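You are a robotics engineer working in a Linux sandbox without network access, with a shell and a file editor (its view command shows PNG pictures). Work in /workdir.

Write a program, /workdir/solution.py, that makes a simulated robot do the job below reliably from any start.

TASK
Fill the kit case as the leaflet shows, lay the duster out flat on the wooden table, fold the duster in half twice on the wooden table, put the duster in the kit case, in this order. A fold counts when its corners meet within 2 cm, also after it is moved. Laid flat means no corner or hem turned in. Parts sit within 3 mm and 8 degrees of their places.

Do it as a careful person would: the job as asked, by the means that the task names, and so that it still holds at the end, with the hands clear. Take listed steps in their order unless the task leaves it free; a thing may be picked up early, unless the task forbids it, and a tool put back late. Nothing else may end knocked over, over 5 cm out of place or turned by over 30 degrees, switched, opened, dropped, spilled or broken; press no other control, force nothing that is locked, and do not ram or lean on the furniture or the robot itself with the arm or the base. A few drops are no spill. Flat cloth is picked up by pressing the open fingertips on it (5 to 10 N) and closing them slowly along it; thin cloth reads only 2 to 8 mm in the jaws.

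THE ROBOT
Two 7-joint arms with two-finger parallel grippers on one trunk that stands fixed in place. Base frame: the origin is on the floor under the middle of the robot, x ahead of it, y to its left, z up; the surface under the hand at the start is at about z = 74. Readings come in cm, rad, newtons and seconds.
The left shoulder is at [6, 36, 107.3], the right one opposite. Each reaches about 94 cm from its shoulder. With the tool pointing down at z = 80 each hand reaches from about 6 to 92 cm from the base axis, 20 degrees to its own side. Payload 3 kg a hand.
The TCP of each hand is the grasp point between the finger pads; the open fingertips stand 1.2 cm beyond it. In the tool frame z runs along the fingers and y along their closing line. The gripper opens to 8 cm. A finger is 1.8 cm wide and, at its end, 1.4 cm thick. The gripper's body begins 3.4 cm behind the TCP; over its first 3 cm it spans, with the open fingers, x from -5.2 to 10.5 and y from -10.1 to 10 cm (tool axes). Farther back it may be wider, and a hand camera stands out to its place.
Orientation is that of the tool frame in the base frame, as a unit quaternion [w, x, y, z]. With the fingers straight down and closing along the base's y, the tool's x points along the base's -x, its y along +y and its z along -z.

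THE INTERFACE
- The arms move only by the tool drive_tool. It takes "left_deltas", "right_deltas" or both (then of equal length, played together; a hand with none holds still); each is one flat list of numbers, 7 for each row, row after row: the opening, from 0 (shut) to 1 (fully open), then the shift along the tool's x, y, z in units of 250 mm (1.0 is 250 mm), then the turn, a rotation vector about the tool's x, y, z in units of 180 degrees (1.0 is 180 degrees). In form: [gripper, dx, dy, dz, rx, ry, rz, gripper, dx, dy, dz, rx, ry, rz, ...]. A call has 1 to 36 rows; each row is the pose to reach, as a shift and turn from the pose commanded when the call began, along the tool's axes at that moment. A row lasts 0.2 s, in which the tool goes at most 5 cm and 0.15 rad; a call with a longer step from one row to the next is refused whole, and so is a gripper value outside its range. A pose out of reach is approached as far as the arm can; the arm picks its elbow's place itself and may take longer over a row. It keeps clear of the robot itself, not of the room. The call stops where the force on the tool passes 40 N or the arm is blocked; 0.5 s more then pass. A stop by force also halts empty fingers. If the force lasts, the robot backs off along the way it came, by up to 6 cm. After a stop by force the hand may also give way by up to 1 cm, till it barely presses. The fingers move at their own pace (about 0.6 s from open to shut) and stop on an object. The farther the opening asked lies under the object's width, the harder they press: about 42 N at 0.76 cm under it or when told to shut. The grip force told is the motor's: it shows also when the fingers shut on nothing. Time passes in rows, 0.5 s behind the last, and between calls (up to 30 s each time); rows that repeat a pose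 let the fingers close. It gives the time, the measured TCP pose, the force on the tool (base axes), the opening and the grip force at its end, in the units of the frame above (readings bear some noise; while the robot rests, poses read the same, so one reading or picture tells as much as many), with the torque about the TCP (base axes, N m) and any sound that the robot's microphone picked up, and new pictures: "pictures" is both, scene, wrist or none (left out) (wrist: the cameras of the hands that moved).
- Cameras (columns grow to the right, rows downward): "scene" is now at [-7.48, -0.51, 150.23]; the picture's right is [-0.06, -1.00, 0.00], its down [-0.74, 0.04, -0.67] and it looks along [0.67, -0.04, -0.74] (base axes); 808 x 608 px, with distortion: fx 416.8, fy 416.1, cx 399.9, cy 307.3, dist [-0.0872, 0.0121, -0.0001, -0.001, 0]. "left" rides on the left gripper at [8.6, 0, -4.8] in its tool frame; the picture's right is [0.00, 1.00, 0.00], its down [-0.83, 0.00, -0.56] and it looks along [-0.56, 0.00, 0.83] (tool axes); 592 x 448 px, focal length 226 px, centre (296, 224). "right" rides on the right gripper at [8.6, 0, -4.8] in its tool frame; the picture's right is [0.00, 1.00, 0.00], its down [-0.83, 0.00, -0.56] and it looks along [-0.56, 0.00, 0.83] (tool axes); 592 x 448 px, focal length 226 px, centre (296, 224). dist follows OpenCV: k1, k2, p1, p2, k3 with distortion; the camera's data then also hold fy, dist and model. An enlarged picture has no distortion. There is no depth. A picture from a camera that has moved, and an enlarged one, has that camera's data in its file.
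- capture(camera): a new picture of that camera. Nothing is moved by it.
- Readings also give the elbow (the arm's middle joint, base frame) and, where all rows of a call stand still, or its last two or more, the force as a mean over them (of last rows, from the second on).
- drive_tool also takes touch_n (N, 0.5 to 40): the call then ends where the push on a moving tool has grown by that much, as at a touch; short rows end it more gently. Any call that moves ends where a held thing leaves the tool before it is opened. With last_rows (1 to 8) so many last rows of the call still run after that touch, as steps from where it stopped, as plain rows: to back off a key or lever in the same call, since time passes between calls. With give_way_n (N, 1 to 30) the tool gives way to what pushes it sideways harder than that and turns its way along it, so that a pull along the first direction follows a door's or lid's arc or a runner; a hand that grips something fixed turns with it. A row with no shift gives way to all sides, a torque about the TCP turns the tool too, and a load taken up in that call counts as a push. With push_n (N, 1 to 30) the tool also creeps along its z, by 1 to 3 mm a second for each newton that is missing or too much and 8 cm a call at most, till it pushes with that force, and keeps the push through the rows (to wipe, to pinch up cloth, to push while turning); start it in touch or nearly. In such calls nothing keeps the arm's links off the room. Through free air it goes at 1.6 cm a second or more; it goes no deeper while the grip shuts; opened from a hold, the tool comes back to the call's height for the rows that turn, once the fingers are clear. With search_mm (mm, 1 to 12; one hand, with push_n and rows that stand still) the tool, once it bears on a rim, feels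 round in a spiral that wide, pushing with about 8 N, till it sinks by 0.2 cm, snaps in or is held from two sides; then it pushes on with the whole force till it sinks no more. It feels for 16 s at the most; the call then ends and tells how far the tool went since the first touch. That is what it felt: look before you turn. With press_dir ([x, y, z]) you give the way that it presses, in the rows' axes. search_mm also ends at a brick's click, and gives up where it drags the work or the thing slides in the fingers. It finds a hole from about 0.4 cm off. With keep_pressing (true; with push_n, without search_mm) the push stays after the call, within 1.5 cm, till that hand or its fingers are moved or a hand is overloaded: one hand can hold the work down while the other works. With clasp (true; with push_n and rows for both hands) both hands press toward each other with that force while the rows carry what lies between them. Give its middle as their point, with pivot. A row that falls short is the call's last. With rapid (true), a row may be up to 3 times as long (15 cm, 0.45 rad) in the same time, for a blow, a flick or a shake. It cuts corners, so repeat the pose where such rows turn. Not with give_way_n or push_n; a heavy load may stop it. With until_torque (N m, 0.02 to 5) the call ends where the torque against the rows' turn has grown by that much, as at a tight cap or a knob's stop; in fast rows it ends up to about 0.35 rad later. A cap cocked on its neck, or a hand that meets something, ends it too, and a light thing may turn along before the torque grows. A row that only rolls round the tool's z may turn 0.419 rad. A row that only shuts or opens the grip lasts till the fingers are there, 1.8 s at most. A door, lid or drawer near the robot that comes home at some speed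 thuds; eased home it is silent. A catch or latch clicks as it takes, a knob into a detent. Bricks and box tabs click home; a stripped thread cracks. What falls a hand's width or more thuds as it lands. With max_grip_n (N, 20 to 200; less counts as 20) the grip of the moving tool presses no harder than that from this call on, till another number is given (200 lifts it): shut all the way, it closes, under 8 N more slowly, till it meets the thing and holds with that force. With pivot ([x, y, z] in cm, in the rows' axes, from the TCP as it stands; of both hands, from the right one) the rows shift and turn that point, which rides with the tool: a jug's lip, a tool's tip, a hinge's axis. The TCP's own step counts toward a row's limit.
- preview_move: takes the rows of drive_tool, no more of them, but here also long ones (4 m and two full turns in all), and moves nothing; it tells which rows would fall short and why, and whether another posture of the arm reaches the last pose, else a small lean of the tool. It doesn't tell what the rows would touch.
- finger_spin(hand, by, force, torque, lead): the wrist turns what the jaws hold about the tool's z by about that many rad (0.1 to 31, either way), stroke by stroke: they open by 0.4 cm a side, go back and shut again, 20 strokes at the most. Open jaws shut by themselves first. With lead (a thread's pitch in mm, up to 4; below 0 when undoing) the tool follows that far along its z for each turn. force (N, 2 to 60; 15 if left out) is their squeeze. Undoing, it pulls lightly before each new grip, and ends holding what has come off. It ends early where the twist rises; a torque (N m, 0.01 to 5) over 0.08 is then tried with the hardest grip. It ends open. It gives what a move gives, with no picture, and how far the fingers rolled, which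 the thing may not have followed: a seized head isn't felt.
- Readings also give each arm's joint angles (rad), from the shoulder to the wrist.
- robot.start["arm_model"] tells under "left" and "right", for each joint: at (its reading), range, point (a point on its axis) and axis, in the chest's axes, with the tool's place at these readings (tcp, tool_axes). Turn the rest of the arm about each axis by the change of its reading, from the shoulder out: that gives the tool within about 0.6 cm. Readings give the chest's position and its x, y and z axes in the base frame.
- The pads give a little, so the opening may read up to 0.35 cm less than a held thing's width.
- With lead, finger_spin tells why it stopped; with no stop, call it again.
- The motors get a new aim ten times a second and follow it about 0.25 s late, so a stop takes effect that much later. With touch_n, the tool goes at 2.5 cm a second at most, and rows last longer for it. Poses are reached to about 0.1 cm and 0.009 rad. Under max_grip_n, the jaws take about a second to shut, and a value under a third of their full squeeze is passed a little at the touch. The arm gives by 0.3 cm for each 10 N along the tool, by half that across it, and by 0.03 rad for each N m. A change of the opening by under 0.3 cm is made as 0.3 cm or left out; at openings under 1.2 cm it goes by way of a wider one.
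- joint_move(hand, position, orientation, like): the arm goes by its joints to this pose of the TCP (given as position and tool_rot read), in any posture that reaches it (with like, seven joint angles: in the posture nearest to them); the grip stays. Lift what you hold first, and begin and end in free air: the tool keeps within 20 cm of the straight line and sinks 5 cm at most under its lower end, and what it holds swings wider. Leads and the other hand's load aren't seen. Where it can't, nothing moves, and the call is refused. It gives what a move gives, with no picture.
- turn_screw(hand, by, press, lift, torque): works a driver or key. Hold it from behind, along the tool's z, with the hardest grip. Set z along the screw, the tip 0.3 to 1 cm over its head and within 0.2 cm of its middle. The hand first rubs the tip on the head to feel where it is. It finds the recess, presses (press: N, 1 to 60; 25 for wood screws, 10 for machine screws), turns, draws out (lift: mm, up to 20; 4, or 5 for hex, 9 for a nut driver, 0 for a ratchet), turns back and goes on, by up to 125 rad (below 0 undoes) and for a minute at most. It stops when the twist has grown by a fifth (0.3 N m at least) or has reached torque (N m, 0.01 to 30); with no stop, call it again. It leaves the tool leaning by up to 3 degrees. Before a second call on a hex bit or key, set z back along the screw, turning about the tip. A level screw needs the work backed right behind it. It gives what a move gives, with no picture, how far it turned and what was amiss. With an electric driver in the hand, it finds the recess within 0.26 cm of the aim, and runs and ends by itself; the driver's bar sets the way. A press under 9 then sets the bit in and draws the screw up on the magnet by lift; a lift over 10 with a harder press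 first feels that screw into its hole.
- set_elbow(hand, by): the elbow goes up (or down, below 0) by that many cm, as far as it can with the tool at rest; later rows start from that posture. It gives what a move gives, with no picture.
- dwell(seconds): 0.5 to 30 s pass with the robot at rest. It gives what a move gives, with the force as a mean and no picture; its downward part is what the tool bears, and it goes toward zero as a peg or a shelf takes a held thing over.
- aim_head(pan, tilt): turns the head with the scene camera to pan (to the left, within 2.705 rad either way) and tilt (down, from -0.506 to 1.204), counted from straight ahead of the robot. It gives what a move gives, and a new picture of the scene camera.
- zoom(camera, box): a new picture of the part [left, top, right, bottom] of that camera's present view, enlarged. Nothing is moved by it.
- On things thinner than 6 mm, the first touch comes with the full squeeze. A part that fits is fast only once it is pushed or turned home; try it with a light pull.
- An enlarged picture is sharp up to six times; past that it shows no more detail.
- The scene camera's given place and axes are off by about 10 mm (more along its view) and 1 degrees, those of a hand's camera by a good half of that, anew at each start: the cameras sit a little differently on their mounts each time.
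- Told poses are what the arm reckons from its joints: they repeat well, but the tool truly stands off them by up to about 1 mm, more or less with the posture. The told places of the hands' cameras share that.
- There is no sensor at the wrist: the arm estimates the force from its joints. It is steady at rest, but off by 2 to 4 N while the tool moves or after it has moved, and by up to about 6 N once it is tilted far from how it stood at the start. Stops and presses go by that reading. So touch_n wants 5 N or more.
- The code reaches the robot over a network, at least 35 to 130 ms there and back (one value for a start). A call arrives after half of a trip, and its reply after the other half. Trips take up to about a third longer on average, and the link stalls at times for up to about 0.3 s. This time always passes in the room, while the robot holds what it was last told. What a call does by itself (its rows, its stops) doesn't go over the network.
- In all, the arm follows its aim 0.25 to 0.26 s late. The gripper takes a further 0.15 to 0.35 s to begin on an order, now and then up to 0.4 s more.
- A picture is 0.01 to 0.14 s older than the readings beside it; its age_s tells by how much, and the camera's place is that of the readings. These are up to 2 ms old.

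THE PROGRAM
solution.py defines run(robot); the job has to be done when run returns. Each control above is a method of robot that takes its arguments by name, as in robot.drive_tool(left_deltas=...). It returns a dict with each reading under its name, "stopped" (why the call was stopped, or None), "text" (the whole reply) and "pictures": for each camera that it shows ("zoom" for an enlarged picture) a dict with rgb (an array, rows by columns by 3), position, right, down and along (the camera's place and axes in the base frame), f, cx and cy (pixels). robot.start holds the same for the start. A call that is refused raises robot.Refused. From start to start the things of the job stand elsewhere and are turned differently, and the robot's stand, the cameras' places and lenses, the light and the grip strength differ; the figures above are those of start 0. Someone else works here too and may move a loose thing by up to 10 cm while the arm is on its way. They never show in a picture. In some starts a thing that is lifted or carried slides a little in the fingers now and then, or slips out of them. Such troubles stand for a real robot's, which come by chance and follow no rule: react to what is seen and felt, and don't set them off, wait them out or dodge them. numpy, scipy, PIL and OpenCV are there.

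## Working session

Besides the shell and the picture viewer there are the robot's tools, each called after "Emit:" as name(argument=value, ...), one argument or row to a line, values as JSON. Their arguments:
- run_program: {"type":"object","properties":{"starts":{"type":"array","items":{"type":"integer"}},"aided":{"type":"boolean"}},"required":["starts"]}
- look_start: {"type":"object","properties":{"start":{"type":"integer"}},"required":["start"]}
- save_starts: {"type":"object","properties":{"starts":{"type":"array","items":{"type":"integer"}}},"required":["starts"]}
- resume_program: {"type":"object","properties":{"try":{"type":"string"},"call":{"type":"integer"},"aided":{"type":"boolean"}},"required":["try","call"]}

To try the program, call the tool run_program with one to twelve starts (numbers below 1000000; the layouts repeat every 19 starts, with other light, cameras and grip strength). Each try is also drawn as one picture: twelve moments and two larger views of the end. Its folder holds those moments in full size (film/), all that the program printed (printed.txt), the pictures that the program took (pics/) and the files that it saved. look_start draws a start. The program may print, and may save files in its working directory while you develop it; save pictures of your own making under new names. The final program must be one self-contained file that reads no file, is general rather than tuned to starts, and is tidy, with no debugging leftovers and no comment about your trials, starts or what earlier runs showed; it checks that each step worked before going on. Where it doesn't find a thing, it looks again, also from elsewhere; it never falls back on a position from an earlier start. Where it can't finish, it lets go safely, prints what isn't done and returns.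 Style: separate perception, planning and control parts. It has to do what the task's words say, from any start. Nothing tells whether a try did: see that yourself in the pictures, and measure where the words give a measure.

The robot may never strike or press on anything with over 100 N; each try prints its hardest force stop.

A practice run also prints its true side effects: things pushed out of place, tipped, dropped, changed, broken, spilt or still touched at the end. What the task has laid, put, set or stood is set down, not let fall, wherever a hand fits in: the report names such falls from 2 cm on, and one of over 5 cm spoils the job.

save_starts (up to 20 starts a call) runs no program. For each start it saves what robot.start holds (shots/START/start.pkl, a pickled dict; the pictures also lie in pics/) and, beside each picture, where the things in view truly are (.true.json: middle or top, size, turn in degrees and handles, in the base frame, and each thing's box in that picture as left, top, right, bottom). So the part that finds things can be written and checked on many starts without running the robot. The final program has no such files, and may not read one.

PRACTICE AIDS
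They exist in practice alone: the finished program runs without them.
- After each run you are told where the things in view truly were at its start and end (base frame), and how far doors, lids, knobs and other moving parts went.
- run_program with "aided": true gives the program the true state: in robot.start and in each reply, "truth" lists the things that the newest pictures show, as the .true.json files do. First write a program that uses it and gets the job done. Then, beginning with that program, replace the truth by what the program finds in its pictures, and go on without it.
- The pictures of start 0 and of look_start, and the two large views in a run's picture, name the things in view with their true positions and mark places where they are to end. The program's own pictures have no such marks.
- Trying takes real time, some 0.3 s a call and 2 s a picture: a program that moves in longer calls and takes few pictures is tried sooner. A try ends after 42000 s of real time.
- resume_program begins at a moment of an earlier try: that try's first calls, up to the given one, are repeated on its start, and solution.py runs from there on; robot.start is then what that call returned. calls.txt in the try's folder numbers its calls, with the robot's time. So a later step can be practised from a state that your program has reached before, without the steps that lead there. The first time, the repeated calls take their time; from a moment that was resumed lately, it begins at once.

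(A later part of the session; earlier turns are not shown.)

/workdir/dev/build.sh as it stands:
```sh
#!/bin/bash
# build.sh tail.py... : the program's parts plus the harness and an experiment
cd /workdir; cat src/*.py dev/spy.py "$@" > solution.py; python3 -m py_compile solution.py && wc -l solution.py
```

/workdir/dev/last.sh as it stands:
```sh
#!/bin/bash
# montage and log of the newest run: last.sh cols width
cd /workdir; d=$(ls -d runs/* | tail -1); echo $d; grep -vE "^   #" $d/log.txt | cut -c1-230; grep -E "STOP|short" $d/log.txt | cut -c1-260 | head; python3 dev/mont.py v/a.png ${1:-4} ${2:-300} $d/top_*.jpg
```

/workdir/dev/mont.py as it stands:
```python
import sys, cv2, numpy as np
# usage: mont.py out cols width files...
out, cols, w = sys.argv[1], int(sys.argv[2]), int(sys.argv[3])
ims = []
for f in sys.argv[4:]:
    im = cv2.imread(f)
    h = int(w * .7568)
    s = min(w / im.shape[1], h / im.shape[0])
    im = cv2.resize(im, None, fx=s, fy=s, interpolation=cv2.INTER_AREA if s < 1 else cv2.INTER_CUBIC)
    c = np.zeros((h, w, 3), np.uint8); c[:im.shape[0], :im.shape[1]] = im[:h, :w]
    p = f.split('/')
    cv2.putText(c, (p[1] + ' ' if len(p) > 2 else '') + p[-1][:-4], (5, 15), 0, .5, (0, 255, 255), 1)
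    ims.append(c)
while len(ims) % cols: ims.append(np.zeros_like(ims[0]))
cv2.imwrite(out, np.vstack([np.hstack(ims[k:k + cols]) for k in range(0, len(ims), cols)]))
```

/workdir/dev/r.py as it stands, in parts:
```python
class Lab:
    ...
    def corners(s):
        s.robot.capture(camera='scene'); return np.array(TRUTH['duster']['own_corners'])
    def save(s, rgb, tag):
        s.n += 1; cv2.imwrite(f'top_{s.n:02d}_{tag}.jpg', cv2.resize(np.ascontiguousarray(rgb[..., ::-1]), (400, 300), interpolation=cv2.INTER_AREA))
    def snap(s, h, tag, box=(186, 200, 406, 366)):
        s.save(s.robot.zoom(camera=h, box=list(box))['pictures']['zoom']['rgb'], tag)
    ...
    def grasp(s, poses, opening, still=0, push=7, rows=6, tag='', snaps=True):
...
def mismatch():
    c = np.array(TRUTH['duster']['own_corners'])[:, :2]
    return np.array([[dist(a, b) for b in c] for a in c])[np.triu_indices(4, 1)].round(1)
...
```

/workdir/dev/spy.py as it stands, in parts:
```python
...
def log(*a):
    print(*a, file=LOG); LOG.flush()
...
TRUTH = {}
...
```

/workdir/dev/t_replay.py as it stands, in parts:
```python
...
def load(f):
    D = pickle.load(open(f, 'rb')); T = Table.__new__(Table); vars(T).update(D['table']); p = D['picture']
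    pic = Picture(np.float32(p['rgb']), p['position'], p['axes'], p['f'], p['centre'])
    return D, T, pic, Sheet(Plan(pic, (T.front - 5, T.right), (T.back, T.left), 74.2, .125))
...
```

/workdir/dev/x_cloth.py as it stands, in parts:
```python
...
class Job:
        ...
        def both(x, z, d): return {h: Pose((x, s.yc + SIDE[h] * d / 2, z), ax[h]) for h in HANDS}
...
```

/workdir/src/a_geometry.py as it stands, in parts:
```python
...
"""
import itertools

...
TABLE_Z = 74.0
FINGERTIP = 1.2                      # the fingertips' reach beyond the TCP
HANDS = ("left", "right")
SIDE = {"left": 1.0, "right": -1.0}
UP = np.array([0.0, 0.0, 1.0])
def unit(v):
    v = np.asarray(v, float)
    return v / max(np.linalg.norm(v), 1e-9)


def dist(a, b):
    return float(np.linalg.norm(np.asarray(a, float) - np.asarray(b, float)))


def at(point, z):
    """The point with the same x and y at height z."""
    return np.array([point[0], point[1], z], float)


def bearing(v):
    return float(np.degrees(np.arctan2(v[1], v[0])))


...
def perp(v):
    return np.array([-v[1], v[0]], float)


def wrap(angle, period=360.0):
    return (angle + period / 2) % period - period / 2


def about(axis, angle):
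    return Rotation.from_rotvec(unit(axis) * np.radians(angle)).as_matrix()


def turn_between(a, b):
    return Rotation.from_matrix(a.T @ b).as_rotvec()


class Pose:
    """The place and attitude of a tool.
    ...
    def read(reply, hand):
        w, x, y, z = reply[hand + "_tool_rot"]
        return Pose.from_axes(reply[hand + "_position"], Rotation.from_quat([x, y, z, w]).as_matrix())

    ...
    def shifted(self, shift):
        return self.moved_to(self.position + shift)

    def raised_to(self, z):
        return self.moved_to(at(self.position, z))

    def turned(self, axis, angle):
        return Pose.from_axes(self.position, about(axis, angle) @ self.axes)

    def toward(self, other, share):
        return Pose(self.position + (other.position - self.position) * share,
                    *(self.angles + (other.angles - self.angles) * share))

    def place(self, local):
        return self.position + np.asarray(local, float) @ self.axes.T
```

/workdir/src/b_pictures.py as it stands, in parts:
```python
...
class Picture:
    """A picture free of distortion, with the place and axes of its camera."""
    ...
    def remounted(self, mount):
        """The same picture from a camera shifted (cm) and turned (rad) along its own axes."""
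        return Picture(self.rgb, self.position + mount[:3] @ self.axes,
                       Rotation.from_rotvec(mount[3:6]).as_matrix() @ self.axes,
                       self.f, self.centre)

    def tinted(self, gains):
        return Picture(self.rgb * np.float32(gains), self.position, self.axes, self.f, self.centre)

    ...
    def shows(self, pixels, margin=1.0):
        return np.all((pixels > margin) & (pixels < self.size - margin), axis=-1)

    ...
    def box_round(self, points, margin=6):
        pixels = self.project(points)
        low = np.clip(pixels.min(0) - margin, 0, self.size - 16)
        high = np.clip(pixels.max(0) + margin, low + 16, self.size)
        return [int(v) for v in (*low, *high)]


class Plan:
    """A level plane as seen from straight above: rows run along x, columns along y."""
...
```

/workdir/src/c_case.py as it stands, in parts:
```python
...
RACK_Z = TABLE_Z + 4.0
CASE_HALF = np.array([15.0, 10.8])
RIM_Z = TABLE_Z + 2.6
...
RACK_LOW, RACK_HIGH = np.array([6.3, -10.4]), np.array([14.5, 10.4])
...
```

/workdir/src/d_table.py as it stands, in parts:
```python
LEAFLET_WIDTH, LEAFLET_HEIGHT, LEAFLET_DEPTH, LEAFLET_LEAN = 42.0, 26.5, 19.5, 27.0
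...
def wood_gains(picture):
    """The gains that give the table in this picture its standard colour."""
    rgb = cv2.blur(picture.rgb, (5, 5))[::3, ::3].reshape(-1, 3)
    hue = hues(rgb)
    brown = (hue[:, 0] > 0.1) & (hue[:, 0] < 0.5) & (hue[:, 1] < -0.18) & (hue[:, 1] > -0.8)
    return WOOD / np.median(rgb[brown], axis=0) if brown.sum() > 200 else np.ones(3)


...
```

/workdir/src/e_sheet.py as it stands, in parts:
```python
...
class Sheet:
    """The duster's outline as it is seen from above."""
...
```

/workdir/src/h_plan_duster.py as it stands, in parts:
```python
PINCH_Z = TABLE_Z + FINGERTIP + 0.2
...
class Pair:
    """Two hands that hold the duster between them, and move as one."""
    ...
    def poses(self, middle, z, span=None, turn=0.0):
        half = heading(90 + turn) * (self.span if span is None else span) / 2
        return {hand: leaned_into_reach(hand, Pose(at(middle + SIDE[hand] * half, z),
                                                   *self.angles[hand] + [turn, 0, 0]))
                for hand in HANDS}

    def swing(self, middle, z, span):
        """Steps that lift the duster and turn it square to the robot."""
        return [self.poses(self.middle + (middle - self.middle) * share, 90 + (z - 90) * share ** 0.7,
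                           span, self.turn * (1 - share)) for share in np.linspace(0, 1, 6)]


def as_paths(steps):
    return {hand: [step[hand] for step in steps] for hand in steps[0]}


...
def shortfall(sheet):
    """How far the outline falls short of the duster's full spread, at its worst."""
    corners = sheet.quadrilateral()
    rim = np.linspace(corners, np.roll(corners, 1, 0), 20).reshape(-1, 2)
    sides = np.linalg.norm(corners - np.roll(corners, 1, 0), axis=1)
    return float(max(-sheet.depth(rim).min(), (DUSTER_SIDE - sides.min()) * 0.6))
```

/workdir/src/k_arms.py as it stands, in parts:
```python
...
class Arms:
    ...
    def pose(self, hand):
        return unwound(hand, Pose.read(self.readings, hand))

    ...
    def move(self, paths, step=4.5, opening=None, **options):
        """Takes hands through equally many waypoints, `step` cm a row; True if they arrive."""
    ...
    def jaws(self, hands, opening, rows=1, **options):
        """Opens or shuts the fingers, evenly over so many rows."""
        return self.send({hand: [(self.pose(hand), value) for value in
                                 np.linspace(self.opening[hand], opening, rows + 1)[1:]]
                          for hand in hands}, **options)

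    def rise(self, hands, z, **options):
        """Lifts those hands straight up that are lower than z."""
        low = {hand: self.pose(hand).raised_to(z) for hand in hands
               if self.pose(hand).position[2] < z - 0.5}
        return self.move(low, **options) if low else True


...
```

View /workdir/v/a.png

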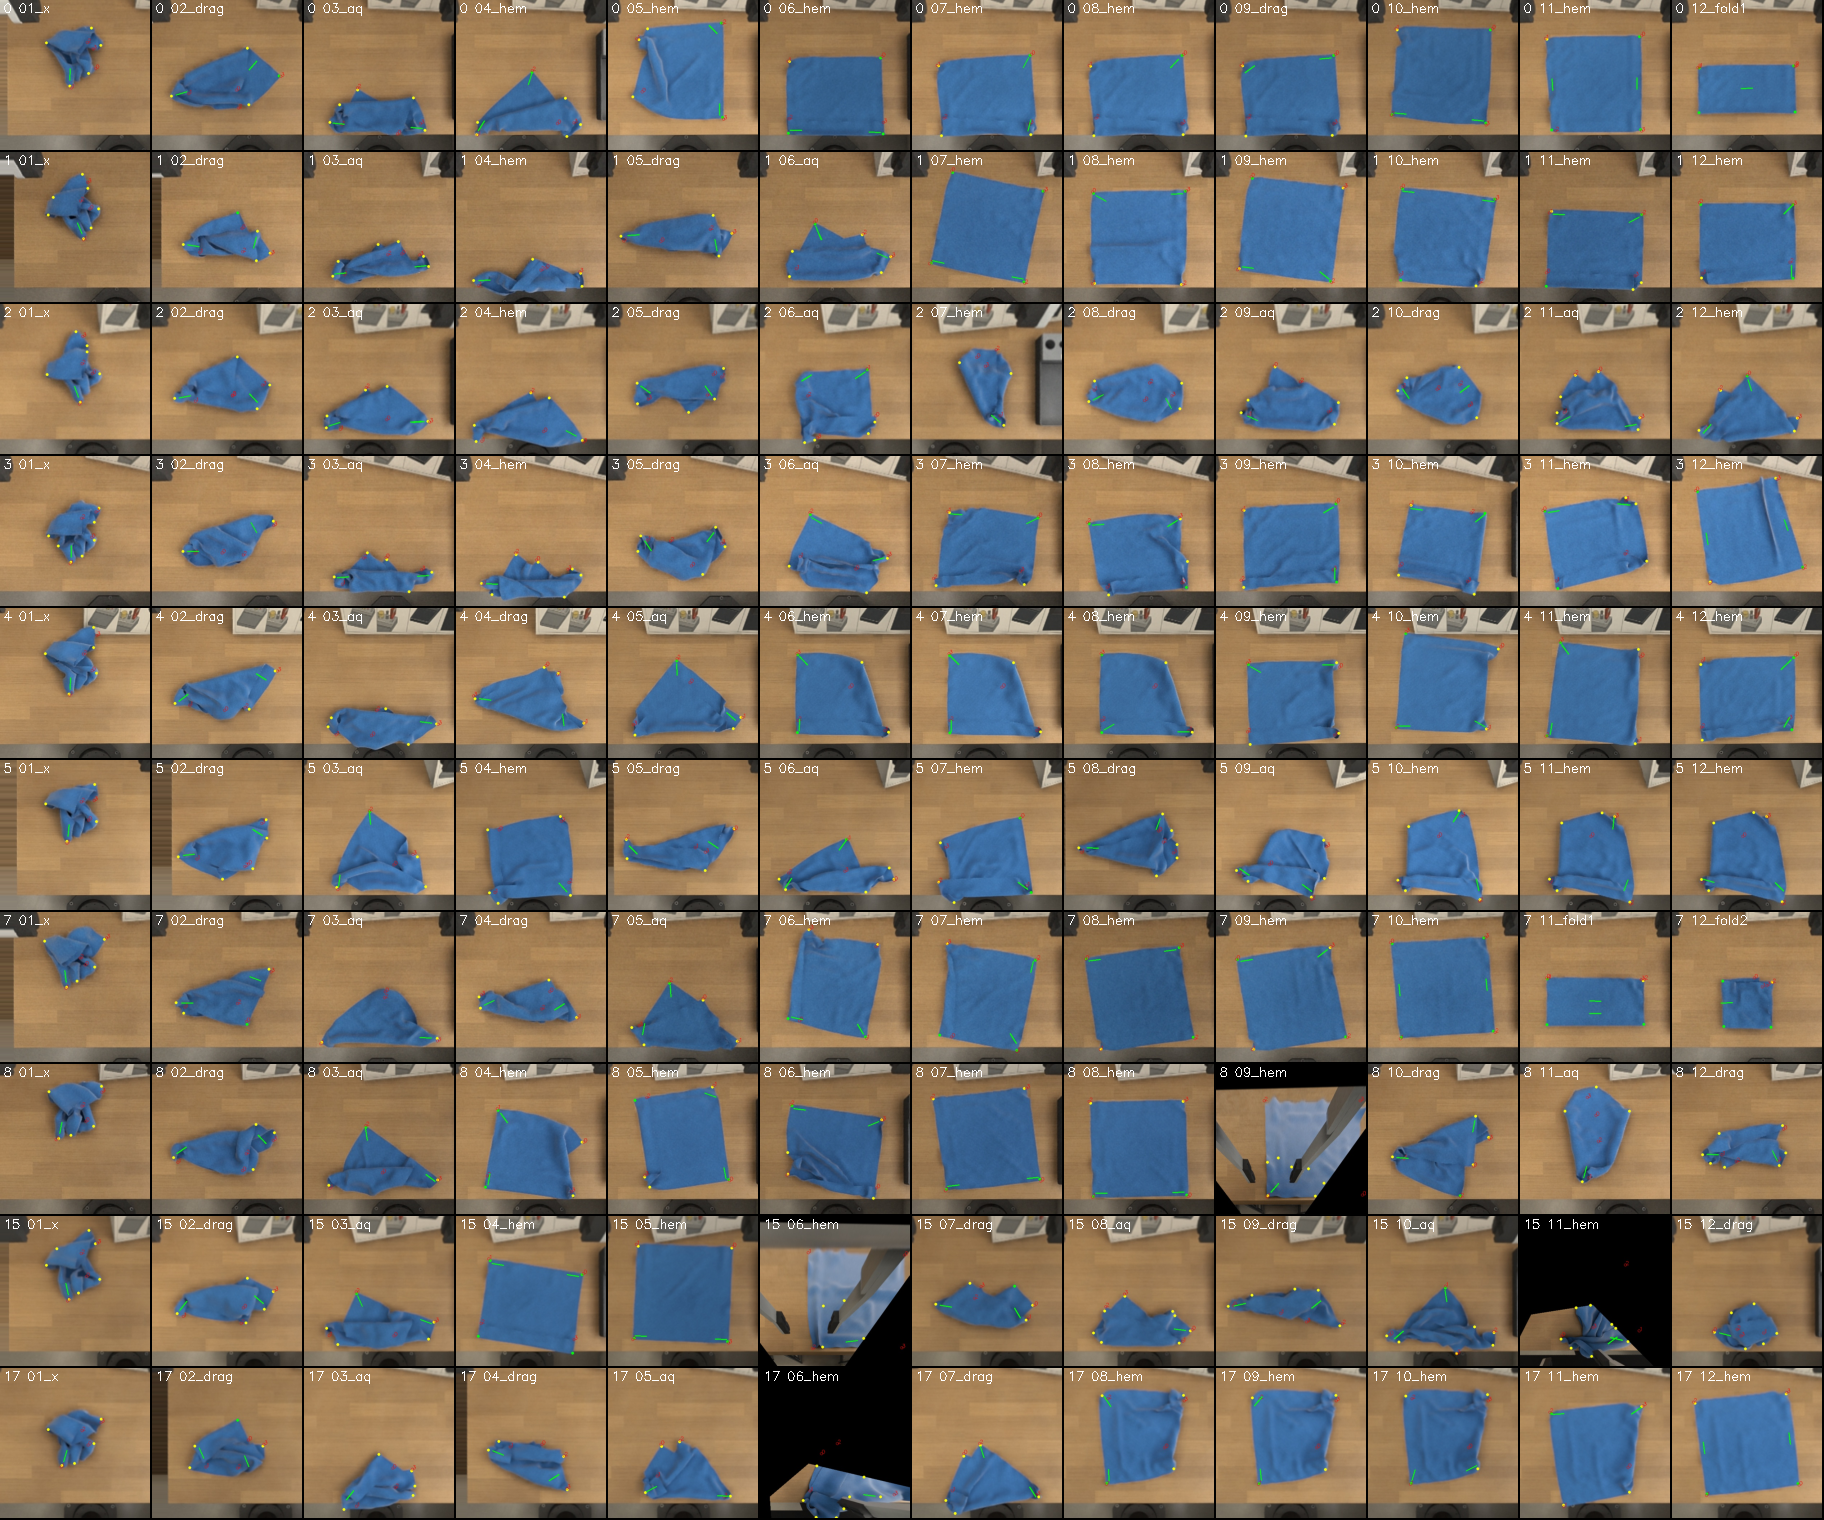

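```bash
cd /workdir
cat > dev/r7.py <<'E'
def experiment(L, a):
    for way, s, endz, turnin, op in ((-1, 2.5, 75.4, 0, 8), (1, 2.0, 75.4, 25, 7), (-1, 2.0, 76.0, 0, 7)):
        C = L.corners()[:, :2]; m = C.mean(0); two = C[np.argsort(-way * C[:, 0])[:2]]; two = two[np.argsort(-two[:, 1])]
        P = {}
        for h, c in zip(HANDS, two):
            inward = unit(m - c); P[h] = Pose(at(c + inward * s, PINCH_Z - .2), bearing(inward) + (180 if way > 0 else 0))
        L.grasp(P, op, 0, 6, tag='g', snaps=False)
        pair = Pair({h: a.pose(h) for h in HANDS}); tz = PINCH_Z + 31.5; lane = 5.0
        first, last = (40 + 41, 40 + 4) if way < 0 else (36, 40 + 35)
        hang = np.array([40 + (8 if way > 0 else 24), lane])
        a.move(as_paths(pair.swing(hang, tz + 2.5, pair.span)), step=3.5)
        a.move(pair.poses(hang, tz + 2.5, pair.span + 8), step=0.5, touch_n=6)
        span = dist(a.pose('left').position, a.pose('right').position); log('span', pair.span, span); span = min(span - .5, pair.span + .3)
        for h in HANDS: pair.angles[h][0] -= SIDE[h] * turnin
        steps = [pair.poses((x, lane), z, span) for x, z in ((first, tz + 2.5), (first, tz + 2), (first + way * .5, tz), *np.linspace((first + way * 3.5, tz - 2), (last - way * 1.5, PINCH_Z + 1.5), 4), (last, endz))]
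        a.move(as_paths(steps), step=2); L.snap('right', 'down')
        a.jaws(HANDS, 7, 4); L.snap('right', 'open'); a.rise(HANDS, 82, step=2.5)
        a.move({'left': Pose((55, lane, 116), 0, 20), 'right': Pose((44, -36, 110))}, opening=8)
        plan = Plan(Picture.read(L.robot.capture(camera='left')['pictures']['left']), (39, lane - 26), (78, lane + 26), 74.2, .125); sh = Sheet(plan)
        L.save(np.uint8(plan.rgb)[::-1, ::-1], 'flat'); log('FLAT', round(sh.area), round(shortfall(sh), 2), TRUTH['duster']['own_corners'], mismatch(), TRUTH['duster']['top_z'])
E
dev/build.sh dev/r.py dev/r7.py
```

```text
1301 solution.py
```

Emit:
resume_program(
  try="011_start6",
  call=108,
  aided=true,
)

```text
start 6: the program ran to its end; ended at 356 s after 54 calls; force stops 1, the hardest at 40 N; side effects: none; picture: runs/018_start6/film.png
truly, at the start (base frame, cm): contact fluid bottle middle [81.4, -53.9, 78.3], turned -150.0 degrees; swab tube middle [53.0, -52.8, 78.3], turned 63.0 degrees; polish tin middle [65.0, -51.5, 76.8], turned -90.0 degrees; dust brush middle [59.9, -44.9, 77.8], turned -106.0 degrees; cleaning cartridge middle [81.2, -42.0, 77.3], turned 61.0 degrees; duster middle [69.0, 32.7, 76.3], its own corners [[65.5, 28.8, 74.4], [56.9, 30.0, 74.6], [72.0, 30.8, 79.5], [80.8, 29.2, 74.1]], 22% lying open; wooden table top [75.0, -1.5, 74.0], turned 90.0 degrees; kit case top [55.7, -29.0, 74.4], turned 90.0 degrees; kit case middle [60.0, -29.0, 76.0], turned -90.0 degrees; leaflet middle [92.5, -11.2, 87.3], turned -92.0 degrees
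truly, at the end (base frame, cm): contact fluid bottle middle [81.4, -53.9, 78.3], turned -150.0 degrees; swab tube middle [53.0, -52.8, 78.3], turned 63.0 degrees; polish tin middle [65.0, -51.5, 76.8], turned -90.0 degrees; dust brush middle [59.9, -44.9, 77.8], turned -106.0 degrees; cleaning cartridge middle [81.2, -42.0, 77.3], turned 61.0 degrees; duster middle [59.2, 5.2, 74.2], its own corners [[43.2, -11.6, 74.2], [76.7, -10.3, 74.3], [74.9, 23.1, 74.1], [42.0, 20.8, 74.1]], 98% lying open; wooden table top [75.0, -1.5, 74.0], turned 90.0 degrees; kit case top [55.7, -29.0, 74.4], turned 90.0 degrees; kit case middle [60.0, -29.0, 76.0], turned -90.0 degrees
```

```bash
cd /workdir; dev/last.sh 3 380
```

```text
runs/018_start6
GRASP g [np.float64(75.42), np.float64(75.3)] [0.26, 0.19]
span 29.720026917888212 30.840324252510705
FLAT 1069 1.12 [[43.8, -9.9, 74.1], [77.3, -9.2, 74.1], [74.6, 23.9, 74.1], [42.2, 21.4, 74.1]] [33.5 45.7 31.3 33.2 46.6 32.5] 75.2
GRASP g [np.float64(75.23), np.float64(75.22)] [0.32, 0.19]
span 30.399679274623935 31.330769221326186
FLAT 1078 0.85 [[43.2, -11.4, 74.1], [76.8, -10.4, 74.4], [76.3, 21.7, 74.1], [43.6, 22.2, 74.1]] [33.6 46.8 33.6 32.1 46.5 32.7] 75.3
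GRASP g [np.float64(75.34), np.float64(75.25)] [0.22, 0.22]
span 30.732108616233933 31.490115909599318
FLAT 1091 0.59 [[43.2, -11.6, 74.2], [76.7, -10.3, 74.3], [74.9, 23.1, 74.1], [42.0, 20.8, 74.1]] [33.5 47.  32.4 33.4 46.6 33. ] 75.2
   #10 t=259.5 r9 {'touch_n': 6} l [ 64.02  20.43 109.45] a=[-45   0   0] F=[-2 -4  0] w=0.26 e=0 | r [ 63.92 -10.41 109.35] a=[45  0  0] F=[-1  3  0] w=0.19 e=-3 STOP in row 4 (right hand): the force on the tool changed by as much as was asked; the commanded 
   #28 t=299.1 r9 {'touch_n': 6} l [ 47.99  20.62 109.41] a=[44  0  0] F=[ 0 -2  0] w=0.32 e=0 | r [ 48.18 -10.71 109.3 ] a=[-46   0   0] F=[-1  3 -2] w=0.19 e=4 STOP in row 3 (right hand): the force on the tool changed by as much as was asked; the commanded p
   #42 t=330.3 r4 {'push_n': 6} l [44.98 20.78 75.23] a=[-46   0   0] F=[-1  0  0] w=2.11 e=0 | r [44.62 -9.96 75.22] a=[45  0  0] F=[0 0 1] w=2.34 e=-6 STOP in row 1 (right hand): the force on the tool passed its limit at 40 N (the readings are from after the
   #46 t=341.4 r8 {'touch_n': 6} l [ 64.06  20.77 109.4 ] a=[-45   0   0] F=[-2 -4  0] w=0.22 e=0 | r [ 63.98 -10.72 109.43] a=[46  0  0] F=[-1  2  0] w=0.22 e=-3 STOP in row 3 (right hand): the force on the tool changed by as much as was asked; the commanded 
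```

View /workdir/v/a.png

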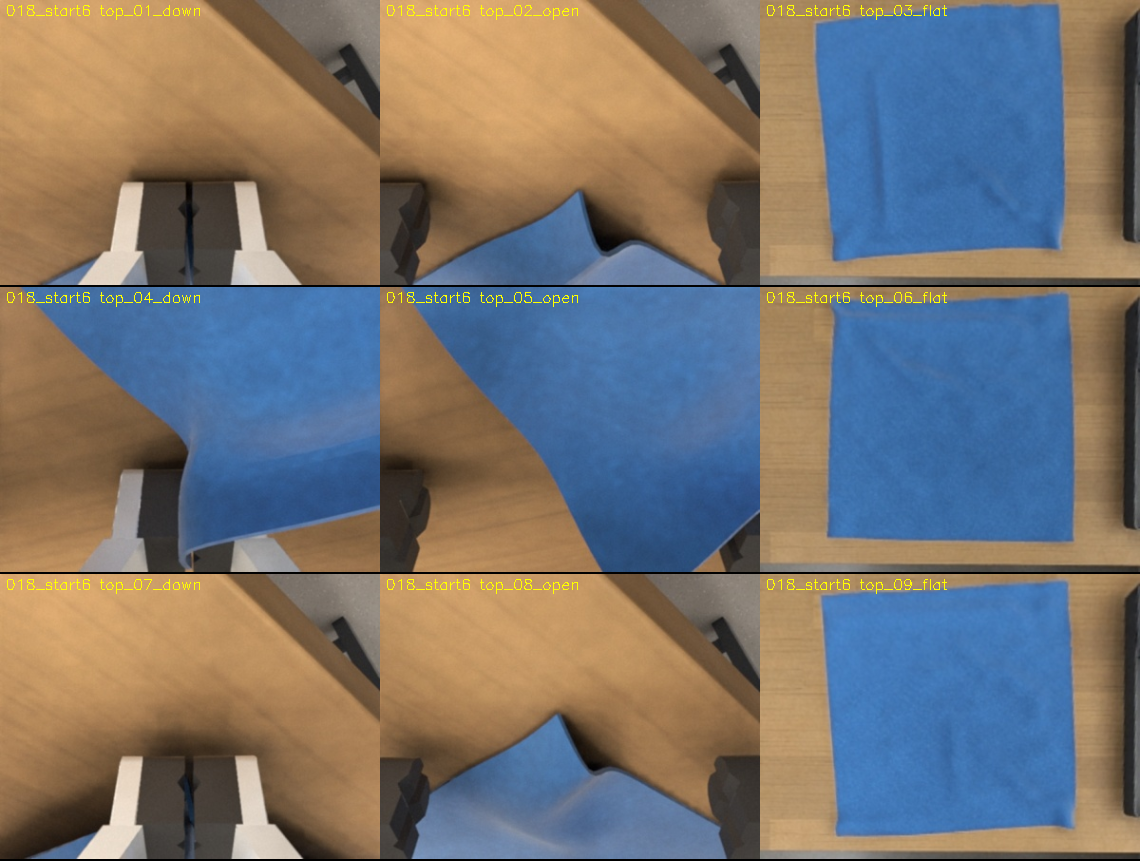

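```bash
cd /workdir
grep -h -B1 "passed its limit" runs/0{08,10,11,18}_*/log.txt | grep -v "^--" | sed -e 's/the force on the tool passed its limit//' -e 's/(the readings.*//' -e 's/ e=[-0-9]*//g' | grep STOP | cut -c1-215 | head -50; grep -h "hardest\|force stop" runs/018*/printed.txt | head -3
```

```text
   #55 t=118.3 r2  l [28.25 22.59 75.25] a=[-19   0   0] F=[ 2 -2  1] w=5.05 | r [ 28.21 -15.29  75.62] a=[121   0   0] F=[-1  1  0] w=5.0 STOP in row 1 (left hand):  at 78 N 
   #16 t=21.0 r15  l [ 43.6  -18.02 104.84] a=[-27   1   0] F=[-1  1 -1] w=8.01 | r [ 35.66 -36.58 110.8 ] a=[-8  0  0] F=[1 1 1] w=8.01 STOP in row 15 (right hand):  at 40 N 
   #74 t=133.2 r3 {'push_n': 8.0} l [31.76 17.67 75.42] a=[15  0  0] F=[-2  1  5] w=2.55 STOP in row 1 (left hand):  at 78 N 
   #107 t=222.5 r3 {'push_n': 6.0} l [31.24 15.7  75.48] a=[1 0 0] F=[ 0 -1  2] w=1.6 | r [ 32.19 -14.78  75.76] a=[1 0 0] F=[-1  0  0] w=1.63 STOP in row 1 (left hand):  at 48 N 
   #128 t=277.5 r3 {'push_n': 8.0} l [50.76  0.21 75.43] a=[-31   0   0] F=[-2 -2 -1] w=0.24 | r [ 37.22 -20.41  75.48] a=[119   0   0] F=[1 0 1] w=0.0 STOP in row 3 (right hand):  at 53 N 
   #97 t=219.6 r8  l [27.19  0.52 79.56] a=[-175   -1    2] F=[-1  1 -1] w=5.01 STOP in row 7 (right hand):  at 64 N 
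   #190 t=438.9 r14 {'push_n': 15.0} r [34.9   0.01 75.48] a=[0 0 0] F=[0 1 4] w=5.71 STOP in row 4 (right hand):  at 54 N 
   #212 t=487.1 r8 {'push_n': 15.0} r [35.04 -0.07 75.49] a=[0 0 0] F=[ 2 -2  2] w=6.02 STOP in row 4 (right hand):  at 52 N 
   #103 t=226.3 r7 {'push_n': 4.0} l [35.86  8.54 75.24] a=[-149    0    0] F=[-2  0 -2] w=4.86 | r [ 35.9  -12.96  75.48] a=[31  0  0] F=[ 0 -1  0] w=4.9 STOP in row 7 (left hand):  at 65 N 
   #78 t=176.8 r14 {'push_n': 7.0} l [54.71  1.52 75.4 ] a=[-87   0   1] F=[ 1 -2  0] w=1.65 | r [ 40.13 -16.76  75.49] a=[139   0   0] F=[0 0 0] w=1.71 STOP in row 9 (right hand):  at 56 N 
   #152 t=372.9 r14 {'push_n': 7.0} l [ 56.44 -13.46  75.43] a=[-136    0    0] F=[-1 -1  0] w=0.0 | r [ 39.22 -16.71  75.5 ] a=[58 -1  0] F=[-1 -1  4] w=0.38 STOP in row 14 (right hand):  at 48 N 
   #67 t=142.7 r8 {'push_n': 7.0} l [38.78 22.32 75.5 ] a=[-99   0   0] F=[1 1 6] w=0.51 | r [57.06 16.11 75.43] a=[126  -1   0] F=[1 1 0] w=1.57 STOP in row 8 (left hand):  at 48 N 
   #107 t=245.6 r14 {'push_n': 7.0} l [34.72 15.19 75.49] a=[6 0 0] F=[0 0 1] w=0.26 | r [36.87 -6.92 75.44] a=[6 0 0] F=[0 1 0] w=0.32 STOP in row 14 (left hand):  at 51 N 
   #42 t=330.3 r4 {'push_n': 6} l [44.98 20.78 75.23] a=[-46   0   0] F=[-1  0  0] w=2.11 | r [44.62 -9.96 75.22] a=[45  0  0] F=[0 0 1] w=2.34 STOP in row 1 (right hand):  at 40 N 
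```

```bash
cd /workdir; for d in runs/0{08,10,11}_*; do echo "${d:5} grip=$(grep -c max_grip $d/log.txt) push=$(grep -c push_n $d/log.txt) stops=$(grep -c 'passed its limit' $d/log.txt)"; done | column -c 200; grep -h "max_grip" runs/010_start15/log.txt | head -3 | cut -c1-200; grep -B3 -A1 "t=118.3" runs/008_*/log.txt | cut -c1-220
```

```text
   #31 t=48.7 r12 {'push_n': 7.0, 'max_grip_n': 25} l [48.54 30.43 75.47] a=[-78   0   0] F=[ 0 -1  6] w=0.54 
   #42 t=74.9 r12 {'push_n': 7.0, 'max_grip_n': 25} l [38.62 30.16 75.49] a=[-38   0   0] F=[ 1 -2  4] w=0.41 | r [47.34  8.43 75.48] a=[67  0  0] F=[1 1 7] w=0.49 
   #54 t=111.4 r12 {'push_n': 7.0, 'max_grip_n': 25} l [34.05 16.35 75.48] a=[-138    0    0] F=[-1 -1 10] w=0.22 | r [54.44  7.27 75.52] a=[131  12   0] F=[0 0 6] w=0.24 
runs/008_start15/log.txt-   #52 t=109.2 r32  l [28.37 22.57 75.59] a=[-19   0   0] F=[ 0 -3  2] w=0.19 | r [ 28.36 -15.18  75.91] a=[121   0   0] F=[ 1  3 10] w=0.19 
runs/008_start15/log.txt-   #53 t=110.3 r2 {'push_n': 4} l [28.34 22.53 75.56] a=[-19   0   0] F=[ 1 -3  3] w=0.19 | r [ 28.34 -15.19  75.96] a=[121   0   0] F=[-1  3  4] w=0.19 
runs/008_start15/log.txt-   #54 t=116.7 r3 {'push_n': 4} l [28.25 22.59 75.25] a=[-19   0   0] F=[ 0 -1  3] w=5.02 | r [ 28.2  -15.28  75.57] a=[121   0   0] F=[-2  0  0] w=5.0 
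runs/008_start15/log.txt:   #55 t=118.3 r2  l [28.25 22.59 75.25] a=[-19   0   0] F=[ 2 -2  1] w=5.05 | r [ 28.21 -15.29  75.62] a=[121   0   0] F=[-1  1  0] w=5.0 STOP in row 1 (left hand): the force on the tool passed 
runs/008_start15/log.txt-   #56 t=120.9 r3  l [28.27 22.73 83.09] a=[-19   0   0] F=[ 0  0 -1] w=5.05 | r [ 28.24 -15.35  83.84] a=[121   0   0] F=[ 0 -1 -1] w=5.0  left hand out of reach, approached as far as the arm cabash: column: command not found
```

```bash
cd /workdir; for d in runs/0{08,10,11}_*; do echo -n "${d:5} g$(grep -c max_grip $d/log.txt) p$(grep -c push_n $d/log.txt) s$(grep -c 'passed its limit' $d/log.txt); "; done; echo; python3 - <<'E'
import pickle
D=pickle.load(open('shots/0/start.pkl','rb'))
print([k for k in D]); 
import pprint; pprint.pprint(D['arm_model']['right'], width=200, compact=True)
E
```

```text
008_start0 g0 p18 s0; 008_start1 g0 p36 s0; 008_start15 g0 p10 s1; 008_start16 g0 p32 s0; 008_start17 g0 p36 s1; 008_start2 g0 p32 s3; 008_start3 g0 p32 s0; 008_start5 g0 p26 s0; 008_start7 g0 p4 s0; 008_start9 g0 p26 s0; 010_start0 g10 p16 s0; 010_start1 g14 p21 s0; 010_start11 g0 p15 s0; 010_start15 g8 p10 s0; 010_start16 g0 p10 s0; 010_start17 g11 p14 s0; 010_start18 g10 p13 s0; 010_start2 g0 p18 s0; 010_start3 g10 p13 s0; 010_start5 g0 p11 s0; 010_start7 g0 p10 s0; 010_start9 g8 p10 s0; 011_start0 g0 p26 s0; 011_start1 g0 p29 s0; 011_start15 g0 p22 s0; 011_start17 g0 p32 s3; 011_start18 g0 p20 s0; 011_start2 g0 p21 s1; 011_start3 g0 p36 s0; 011_start4 g0 p23 s2; 011_start5 g0 p20 s0; 011_start6 g0 p28 s0; 011_start7 g0 p23 s0; 011_start8 g0 p22 s2; 
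['stopped', 'text', 'time', 'left_position', 'left_tool_rot', 'left_ft_force', 'left_ft_torque', 'left_gripper_width', 'left_gripper_force', 'left_joint angles', 'left_elbow', 'right_position', 'right_tool_rot', 'right_ft_force', 'right_ft_torque', 'right_gripper_width', 'right_gripper_force', 'right_joint angles', 'right_elbow', 'chest position', 'chest axes', 'head pan, tilt', 'pictures', 'arm_model']
{'at': [-0.08116, -0.51522, 0.00122, 2.5494, 0.00035, 1.10811, -0.08186],
 'axis': [[0.0, 0.0, 1.0], [0.081, 0.9967, 0.0], [-0.4911, 0.0399, 0.8702], [0.0799, 0.9968, -0.0006], [0.8916, -0.0718, -0.447], [0.0801, 0.9968, -0.0003], [-0.0007, -0.0002, -1.0]],
 'point': [[6.0, -36.0, 0.0], [6.0, -36.0, 0.0], [-9.52, -34.74, 27.5], [-2.36, -35.31, 31.56], [35.55, -38.36, 21.78], [35.55, -38.36, 21.78], [44.32, -39.06, 11.07]],
 'range': [[-2.86234, 2.86234], [-1.72788, 1.72788], [-2.86234, 2.86234], [0.10472, 3.03687], [-2.86234, 2.86234], [-0.57596, 3.12414], [-3.64774, 2.07694]],
 'slides': [False, False, False, False, False, False, False],
 'tcp': [44.31, -39.07, 1.07],
 'tool_axes': [[-1.0, -0.0017, 0.0007], [-0.0017, 1.0, -0.0002], [-0.0007, -0.0002, -1.0]]}
```

```bash
cd /workdir; mkdir -p old; cp -r src old/src_ctx2
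cat > src/g_room.py <<'E'


# =====================================================================================
# Planning
# =====================================================================================
# A step is a dict that gives a pose for one hand or for both.

SHOULDER = {hand: np.array([6.0, 36.0 * SIDE[hand], 107.3]) for hand in HANDS}
WRIST_MIDDLE = {"left": -50.0, "right": 45.0}    # the middle of each wrist's range of yaw
FULL_OPENING = 8.0


def box_points(low, high, spacing=1.2):
    """Points all over the faces of a box."""
    ticks = [np.linspace(a, b, int(np.ceil((b - a) / spacing)) + 1) for a, b in zip(low, high)]
    points = np.stack(np.meshgrid(*ticks), -1).reshape(-1, 3)
    return points[np.any((points == low) | (points == high), axis=1)]


HAND_BODY = np.vstack([
    box_points((-2.3, -10.2, -5.0), (2.3, 10.2, -3.4)),
    box_points((-3.2, -10.2, -10.2), (3.2, 10.2, -5.0)),
    box_points((-5.2, -2.0, -8.6), (-2.0, 2.0, -4.4)),
    box_points((3.0, -1.7, -7.6), (11.0, 1.7, -3.4)),
    [[5 * np.cos(a), 5 * np.sin(a), z] for a in np.arange(0, 6.2, 0.4) for z in range(-26, -10, 3)]])
FINGER = np.vstack([box_points((-0.9, 0.0, -1.0), (0.9, 1.4, FINGERTIP), 0.5),
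                    box_points((-1.05, 0.6, -3.4), (1.05, 2.5, -1.0), 0.6)])


def finger_points(opening):
    finger = FINGER + [0, opening / 2, 0]
    return np.vstack([finger, finger * [1, -1, 1]])


def resting(pose, opening, z):
    """The pose, raised or lowered so that the fingers reach down to z."""
    return pose.shifted(UP * (z - pose.place(finger_points(opening))[:, 2].min()))


def wrist_turn(hand, pose):
    """The pose's yaw, counted from the middle of the wrist's range."""
    return wrap(pose.yaw - bearing(pose.position - SHOULDER[hand]) - WRIST_MIDDLE[hand])


def unwound(hand, pose):
    """The same pose, its yaw told as the wrist reaches it."""
    middle = bearing(pose.position - SHOULDER[hand]) + WRIST_MIDDLE[hand]
    return Pose(pose.position, middle + wrist_turn(hand, pose), *pose.angles[1:])


def arm_stretch(hand, pose):
    """The distance from the shoulder to the wrist: 20 with the arm folded, 72 with it straight."""
    x, y, z = (pose.place([0, 0, -20.7]) - SHOULDER[hand]) @ pose.axes
    return float(np.hypot(np.hypot(x, y) - 8.8, z))


def reaches(hand, pose):
    return 23 < arm_stretch(hand, pose) < 70.5 and abs(wrist_turn(hand, pose)) < 152


def pulled_into_reach(hand, pose):
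    """The pose, shifted toward the shoulder as far as the arm needs."""
    back = at(unit((SHOULDER[hand] - pose.position)[:2]), 0)
    while arm_stretch(hand, pose) > 69 and dist(pose.position[:2], SHOULDER[hand][:2]) > 40:
        pose = pose.shifted(back)
    return pose


def leaned_into_reach(hand, pose):
    """The pose, leaning toward the shoulder or away from it as far as the arm needs."""
    axis = np.cross(UP, SHOULDER[hand] - pose.position) * np.sign(arm_stretch(hand, pose) - 45)
    for lean in range(0, 37, 2):
        leaned = pose.turned(axis, lean)
        if 24.5 < arm_stretch(hand, leaned) < 69:
            break
    return leaned


def interpolated(start, steps, length, turn):
    """Steps from `start` on that are at most `length` cm and `turn` degrees apart."""
    fine = []
    for step in steps:
        legs = {hand: (unwound(hand, start[hand]), unwound(hand, step.get(hand, start[hand])))
                for hand in start}
        count = 1 + int(max(max(dist(a.position, b.position) / length,
                                (0.3 * np.abs(a.angles - b.angles).sum()
                                 + 0.7 * dist(a.angles, b.angles)) / turn) for a, b in legs.values()))
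        fine += [{hand: a.toward(b, (k + 1) / count) for hand, (a, b) in legs.items()}
                 for k in range(count)]
        start = fine[-1]
    return fine


class Solid:
    """A convex obstacle, given by points on its faces and their outward normals."""

    def __init__(self, faces):
        self.normals = np.array([unit(normal) for _, normal in faces])
        self.offsets = np.array([point @ unit(normal) for point, normal in faces])

    @staticmethod
    def box(middle, half, yaw=0.0):
        axes = about(UP, yaw).T
        return Solid([(middle + sign * axes[k] * half[k], sign * axes[k])
                      for k in range(3) for sign in (-1, 1)])

    def distance(self, points):
        return float((points @ self.normals.T - self.offsets).max(1).min())


class Post:
    """An upright cylinder as an obstacle."""

    def __init__(self, place, radius, top):
        self.place, self.radius, self.top = np.array(place[:2], float), radius, top

    def distance(self, points):
        out = np.linalg.norm(points[:, :2] - self.place, axis=1) - self.radius
        return float(np.maximum(out, points[:, 2] - self.top).min())


def fixtures(table):
    """The leaflet, and the wall that runs along the table's right edge."""
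    right, left = (at(end, TABLE_Z) for end in table.leaflet)
    along = unit(left - right)
    back = np.cross(along, UP)
    face = -back * np.cos(np.radians(LEAFLET_LEAN)) + UP * np.sin(np.radians(LEAFLET_LEAN))
    leaflet = Solid([(right, face), (right, -along), (left, along),
                     (right + back * LEAFLET_DEPTH, back), (right + UP * LEAFLET_HEIGHT, UP)])
    return [leaflet, Solid([(np.array([0, table.right, 0]), [0, 1, 0])])]


def case_solids(case):
    """The case's three free walls and its rack."""
    (x, y), rim = CASE_HALF - 0.2, RIM_Z - TABLE_Z
    boxes = [((-x, 0), (0.3, y, rim)), ((0, y), (x, 0.3, rim)), ((0, -y), (x, 0.3, rim)),
             ((RACK_LOW + RACK_HIGH) / 2, (*(RACK_HIGH - RACK_LOW) / 2 + 0.4, RACK_Z - TABLE_Z))]
    return [Solid.box(case.place(middle, TABLE_Z), half, case.yaw) for middle, half in boxes]


def clearance(obstacles, pose, opening):
    """How near a hand comes to the obstacles, or its body to the table."""
    body = pose.place(HAND_BODY)
    points = np.vstack([body, pose.place(finger_points(opening))])
    return min([body[:, 2].min() - TABLE_Z] + [obstacle.distance(points) for obstacle in obstacles])


def arm_line(hand, pose):
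    """Points along the forearm and the wrist, with the elbow up."""
    shoulder, top = SHOULDER[hand], pose.place([0, 0, -20.7])
    inward = (shoulder - top) @ pose.axes
    wrist = top + pose.axes[:, :2] @ unit(inward[:2]) * 8.8
    way, length = unit(wrist - shoulder), min(dist(wrist, shoulder), 71.9)
    along = (32.7 ** 2 - 39.3 ** 2 + length ** 2) / (2 * length)
    elbow = shoulder + way * along + unit(UP - way * way[2]) * np.sqrt(max(32.7 ** 2 - along ** 2, 0))
    return np.vstack([np.linspace(elbow, wrist, 12), np.linspace(wrist, top, 3),
                      pose.place([[0, 0, z] for z in (-25, -15)])])


def arms_gap(step):
    """The room left between the two arms."""
    lines = [arm_line(hand, step[hand]) for hand in HANDS]
    left, right = (step[hand].place(HAND_BODY[::3]) for hand in HANDS)
    return float(min(spatial.distance.cdist(*lines).min() - 14,
                     spatial.distance.cdist(left, right).min() - 0.5,
                     spatial.distance.cdist(left, lines[1]).min() - 7,
                     spatial.distance.cdist(right, lines[0]).min() - 7))


def is_free(obstacles, step, opening=0.0):
    """Whether the hands reach a step, clear of the room and of each other."""
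    return (all(reaches(hand, pose) and clearance(obstacles, pose, opening) > 0.5
                for hand, pose in step.items()) and (len(step) < 2 or arms_gap(step) > 1.0))
E
cat > src/k_arms.py <<'E'


# =====================================================================================
# Control
# =====================================================================================

class Unfinished(Exception):
    """A part of the job can't be done."""


class Arms:
    """Moves the hands through steps in the base frame and keeps the latest readings."""
    ROWS, ROW_TURN = 36, 7.2

    def __init__(self, robot):
        self.robot = robot
        self.readings = dict(robot.start)
        self.opening = {hand: self.width(hand) for hand in HANDS}
        self.obstacles = []
        self.stopped = None

    def pose(self, hand):
        return unwound(hand, Pose.read(self.readings, hand))

    def poses(self, hands=HANDS):
        return {hand: self.pose(hand) for hand in hands}

    def width(self, hand):
        return self.readings[hand + "_gripper_width"]

    def force(self, hand):
        return np.array(self.readings[hand + "_ft_force"])

    def is_at(self, step):
        return all(dist(self.pose(hand).position, pose.position) < 1.2
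                   and np.linalg.norm(turn_between(self.pose(hand).axes, pose.axes)) < 0.06
                   for hand, pose in step.items())

    def deltas(self, rows, openings):
        """The robot's form of steps, each with an opening for every hand."""
        return {hand + "_deltas": [
            float(value) for row, opening in zip(rows, openings)
            for value in (np.clip(opening[hand] / FULL_OPENING, 0, 1),
                          *(row[hand].position - now.position) @ now.axes / 25,
                          *turn_between(now.axes, row[hand].axes) / np.pi)]
            for hand, now in self.poses(rows[0]).items()}

    def send(self, rows, openings, **options):
        """Drives through short steps in one call; True unless it is stopped."""
        self.readings.update(self.robot.drive_tool(pictures="none", **self.deltas(rows, openings), **options))
        self.opening.update(openings[-1])
        self.stopped = self.readings["stopped"]
        return not self.stopped

    def move(self, *steps, pace=4.5, opening=None, **options):
        """Takes the hands through steps, `pace` cm a row; True if they arrive."""
        hands = [hand for hand in HANDS if any(hand in step for step in steps)]
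        for hand in hands:
            self.lift_elbow(hand)
        grip = {hand: self.opening[hand] if opening is None else opening for hand in hands}
        rows = interpolated(self.poses(hands), steps, pace, self.ROW_TURN)
        batches = (rows[first:first + self.ROWS] for first in range(0, len(rows), self.ROWS))
        return all(self.send(batch, [grip] * len(batch), **options) and self.is_at(batch[-1])
                   for batch in batches)

    def can_follow(self, steps):
        """Whether the way through these steps is clear of the room, and the robot can take it."""
        samples = interpolated(self.poses(), steps, 6.0, 20.0)[1:]
        moving = {hand for step in steps for hand in step}
        if any(arms_gap(step) < 0.5 or min(clearance(self.obstacles, step[hand], 0.0) for hand in moving) < 0.3
               for step in samples):
            return False
        rows = interpolated(self.poses(), steps, 40.0, 70.0)[:self.ROWS]
        try:
            reply = self.robot.preview_move(**self.deltas(rows, [self.opening] * len(rows)))
        except self.robot.Refused:
            return False
        return "fall short" not in reply["text"]

    def travel(self, goal, onward=(), opening=None):
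        """Takes hands through free air to a step, one first if need be, provided they can go onward."""
        routes = [[goal]] + [[{hand: goal[hand]}, goal] for hand in goal if len(goal) > 1]
        route = next((route for route in routes if self.can_follow([*route, *onward])), None)
        return route is not None and self.move(*route, opening=opening)

    def lift_elbow(self, hand):
        """Brings an elbow back up that has wandered aside, so that it stays clear of the room."""
        pose = self.pose(hand)
        aside = perp(unit((pose.place([0, 0, -20.7]) - SHOULDER[hand])[:2]))
        if pose.position[2] > 81 and abs((self.readings[hand + "_elbow"] - SHOULDER[hand])[:2] @ aside) > 9:
            with contextlib.suppress(self.robot.Refused):
                self.readings.update(self.robot.set_elbow(hand=hand, by=20))

    def untangle(self, hand, pose):
        """Takes an arm by its joints to a pose, with the elbow up and the wrist unwound."""
        azimuth = np.radians(bearing(pose.position - SHOULDER[hand])) * -SIDE[hand]
        roll = azimuth + np.radians(unwound(hand, pose).yaw) * SIDE[hand]
        x, y, z, w = Rotation.from_matrix(pose.axes).as_quat()
        with contextlib.suppress(self.robot.Refused):
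            self.readings.update(self.robot.joint_move(
                hand=hand, position=pose.position.tolist(), orientation=[w, x, y, z],
                like=[azimuth, -0.5, 0.0, 2.5, 0.0, 1.1, roll]))

    def jaws(self, hands, opening, rows=1, **options):
        """Opens or shuts the fingers, evenly over so many rows."""
        return self.send([self.poses(hands)] * rows,
                         [{hand: self.opening[hand] + (opening - self.opening[hand]) * (k + 1) / rows
                           for hand in hands} for k in range(rows)], **options)

    def shift(self, hands, shift, **options):
        return self.move({hand: self.pose(hand).shifted(shift) for hand in hands}, **options)

    def rise(self, hands, z, **options):
        """Lifts those hands straight up that are lower than z."""
        low = {hand: leaned_into_reach(hand, pose.raised_to(z)) for hand, pose in self.poses(hands).items()
               if pose.position[2] < z - 0.5}
        return not low or self.move(low, **options)


class Eyes:
    """Takes pictures with the hands' cameras, corrected for their mounts and colour casts."""

    def __init__(self, robot):
        self.robot = robot
        self.mount = {hand: np.zeros(6) for hand in HANDS}
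        self.gains = {}

    def corrected(self, hand, data):
        picture = Picture.read(data).remounted(self.mount[hand])
        return picture.tinted(self.gains.setdefault(hand, wood_gains(picture)))

    def look(self, hand):
        return self.corrected(hand, self.robot.capture(camera=hand)["pictures"][hand])

    def enlarge(self, hand, picture, points):
        """An enlarged picture of the points, which the hand's present `picture` shows."""
        box = picture.box_round(points)
        return self.corrected(hand, self.robot.zoom(camera=hand, box=box)["pictures"]["zoom"])
E
sed -i 's/^import itertools/import contextlib\nimport itertools/' src/a_geometry.py
python3 - <<'E'
import pickle,numpy as np
D=pickle.load(open('/workdir/shots/0/start.pkl','rb')); m=D['arm_model']['left']; print(m['axis'][0],m['axis'][6],m['range'][6],m['at'])
E
```

```text
[0.0, 0.0, -1.0] [0.0005, -0.001, 1.0] [-3.64774, 2.07694] [0.46914, 0.52011, 0.074, 1.47236, -0.04102, 1.15139, 0.54978]
```

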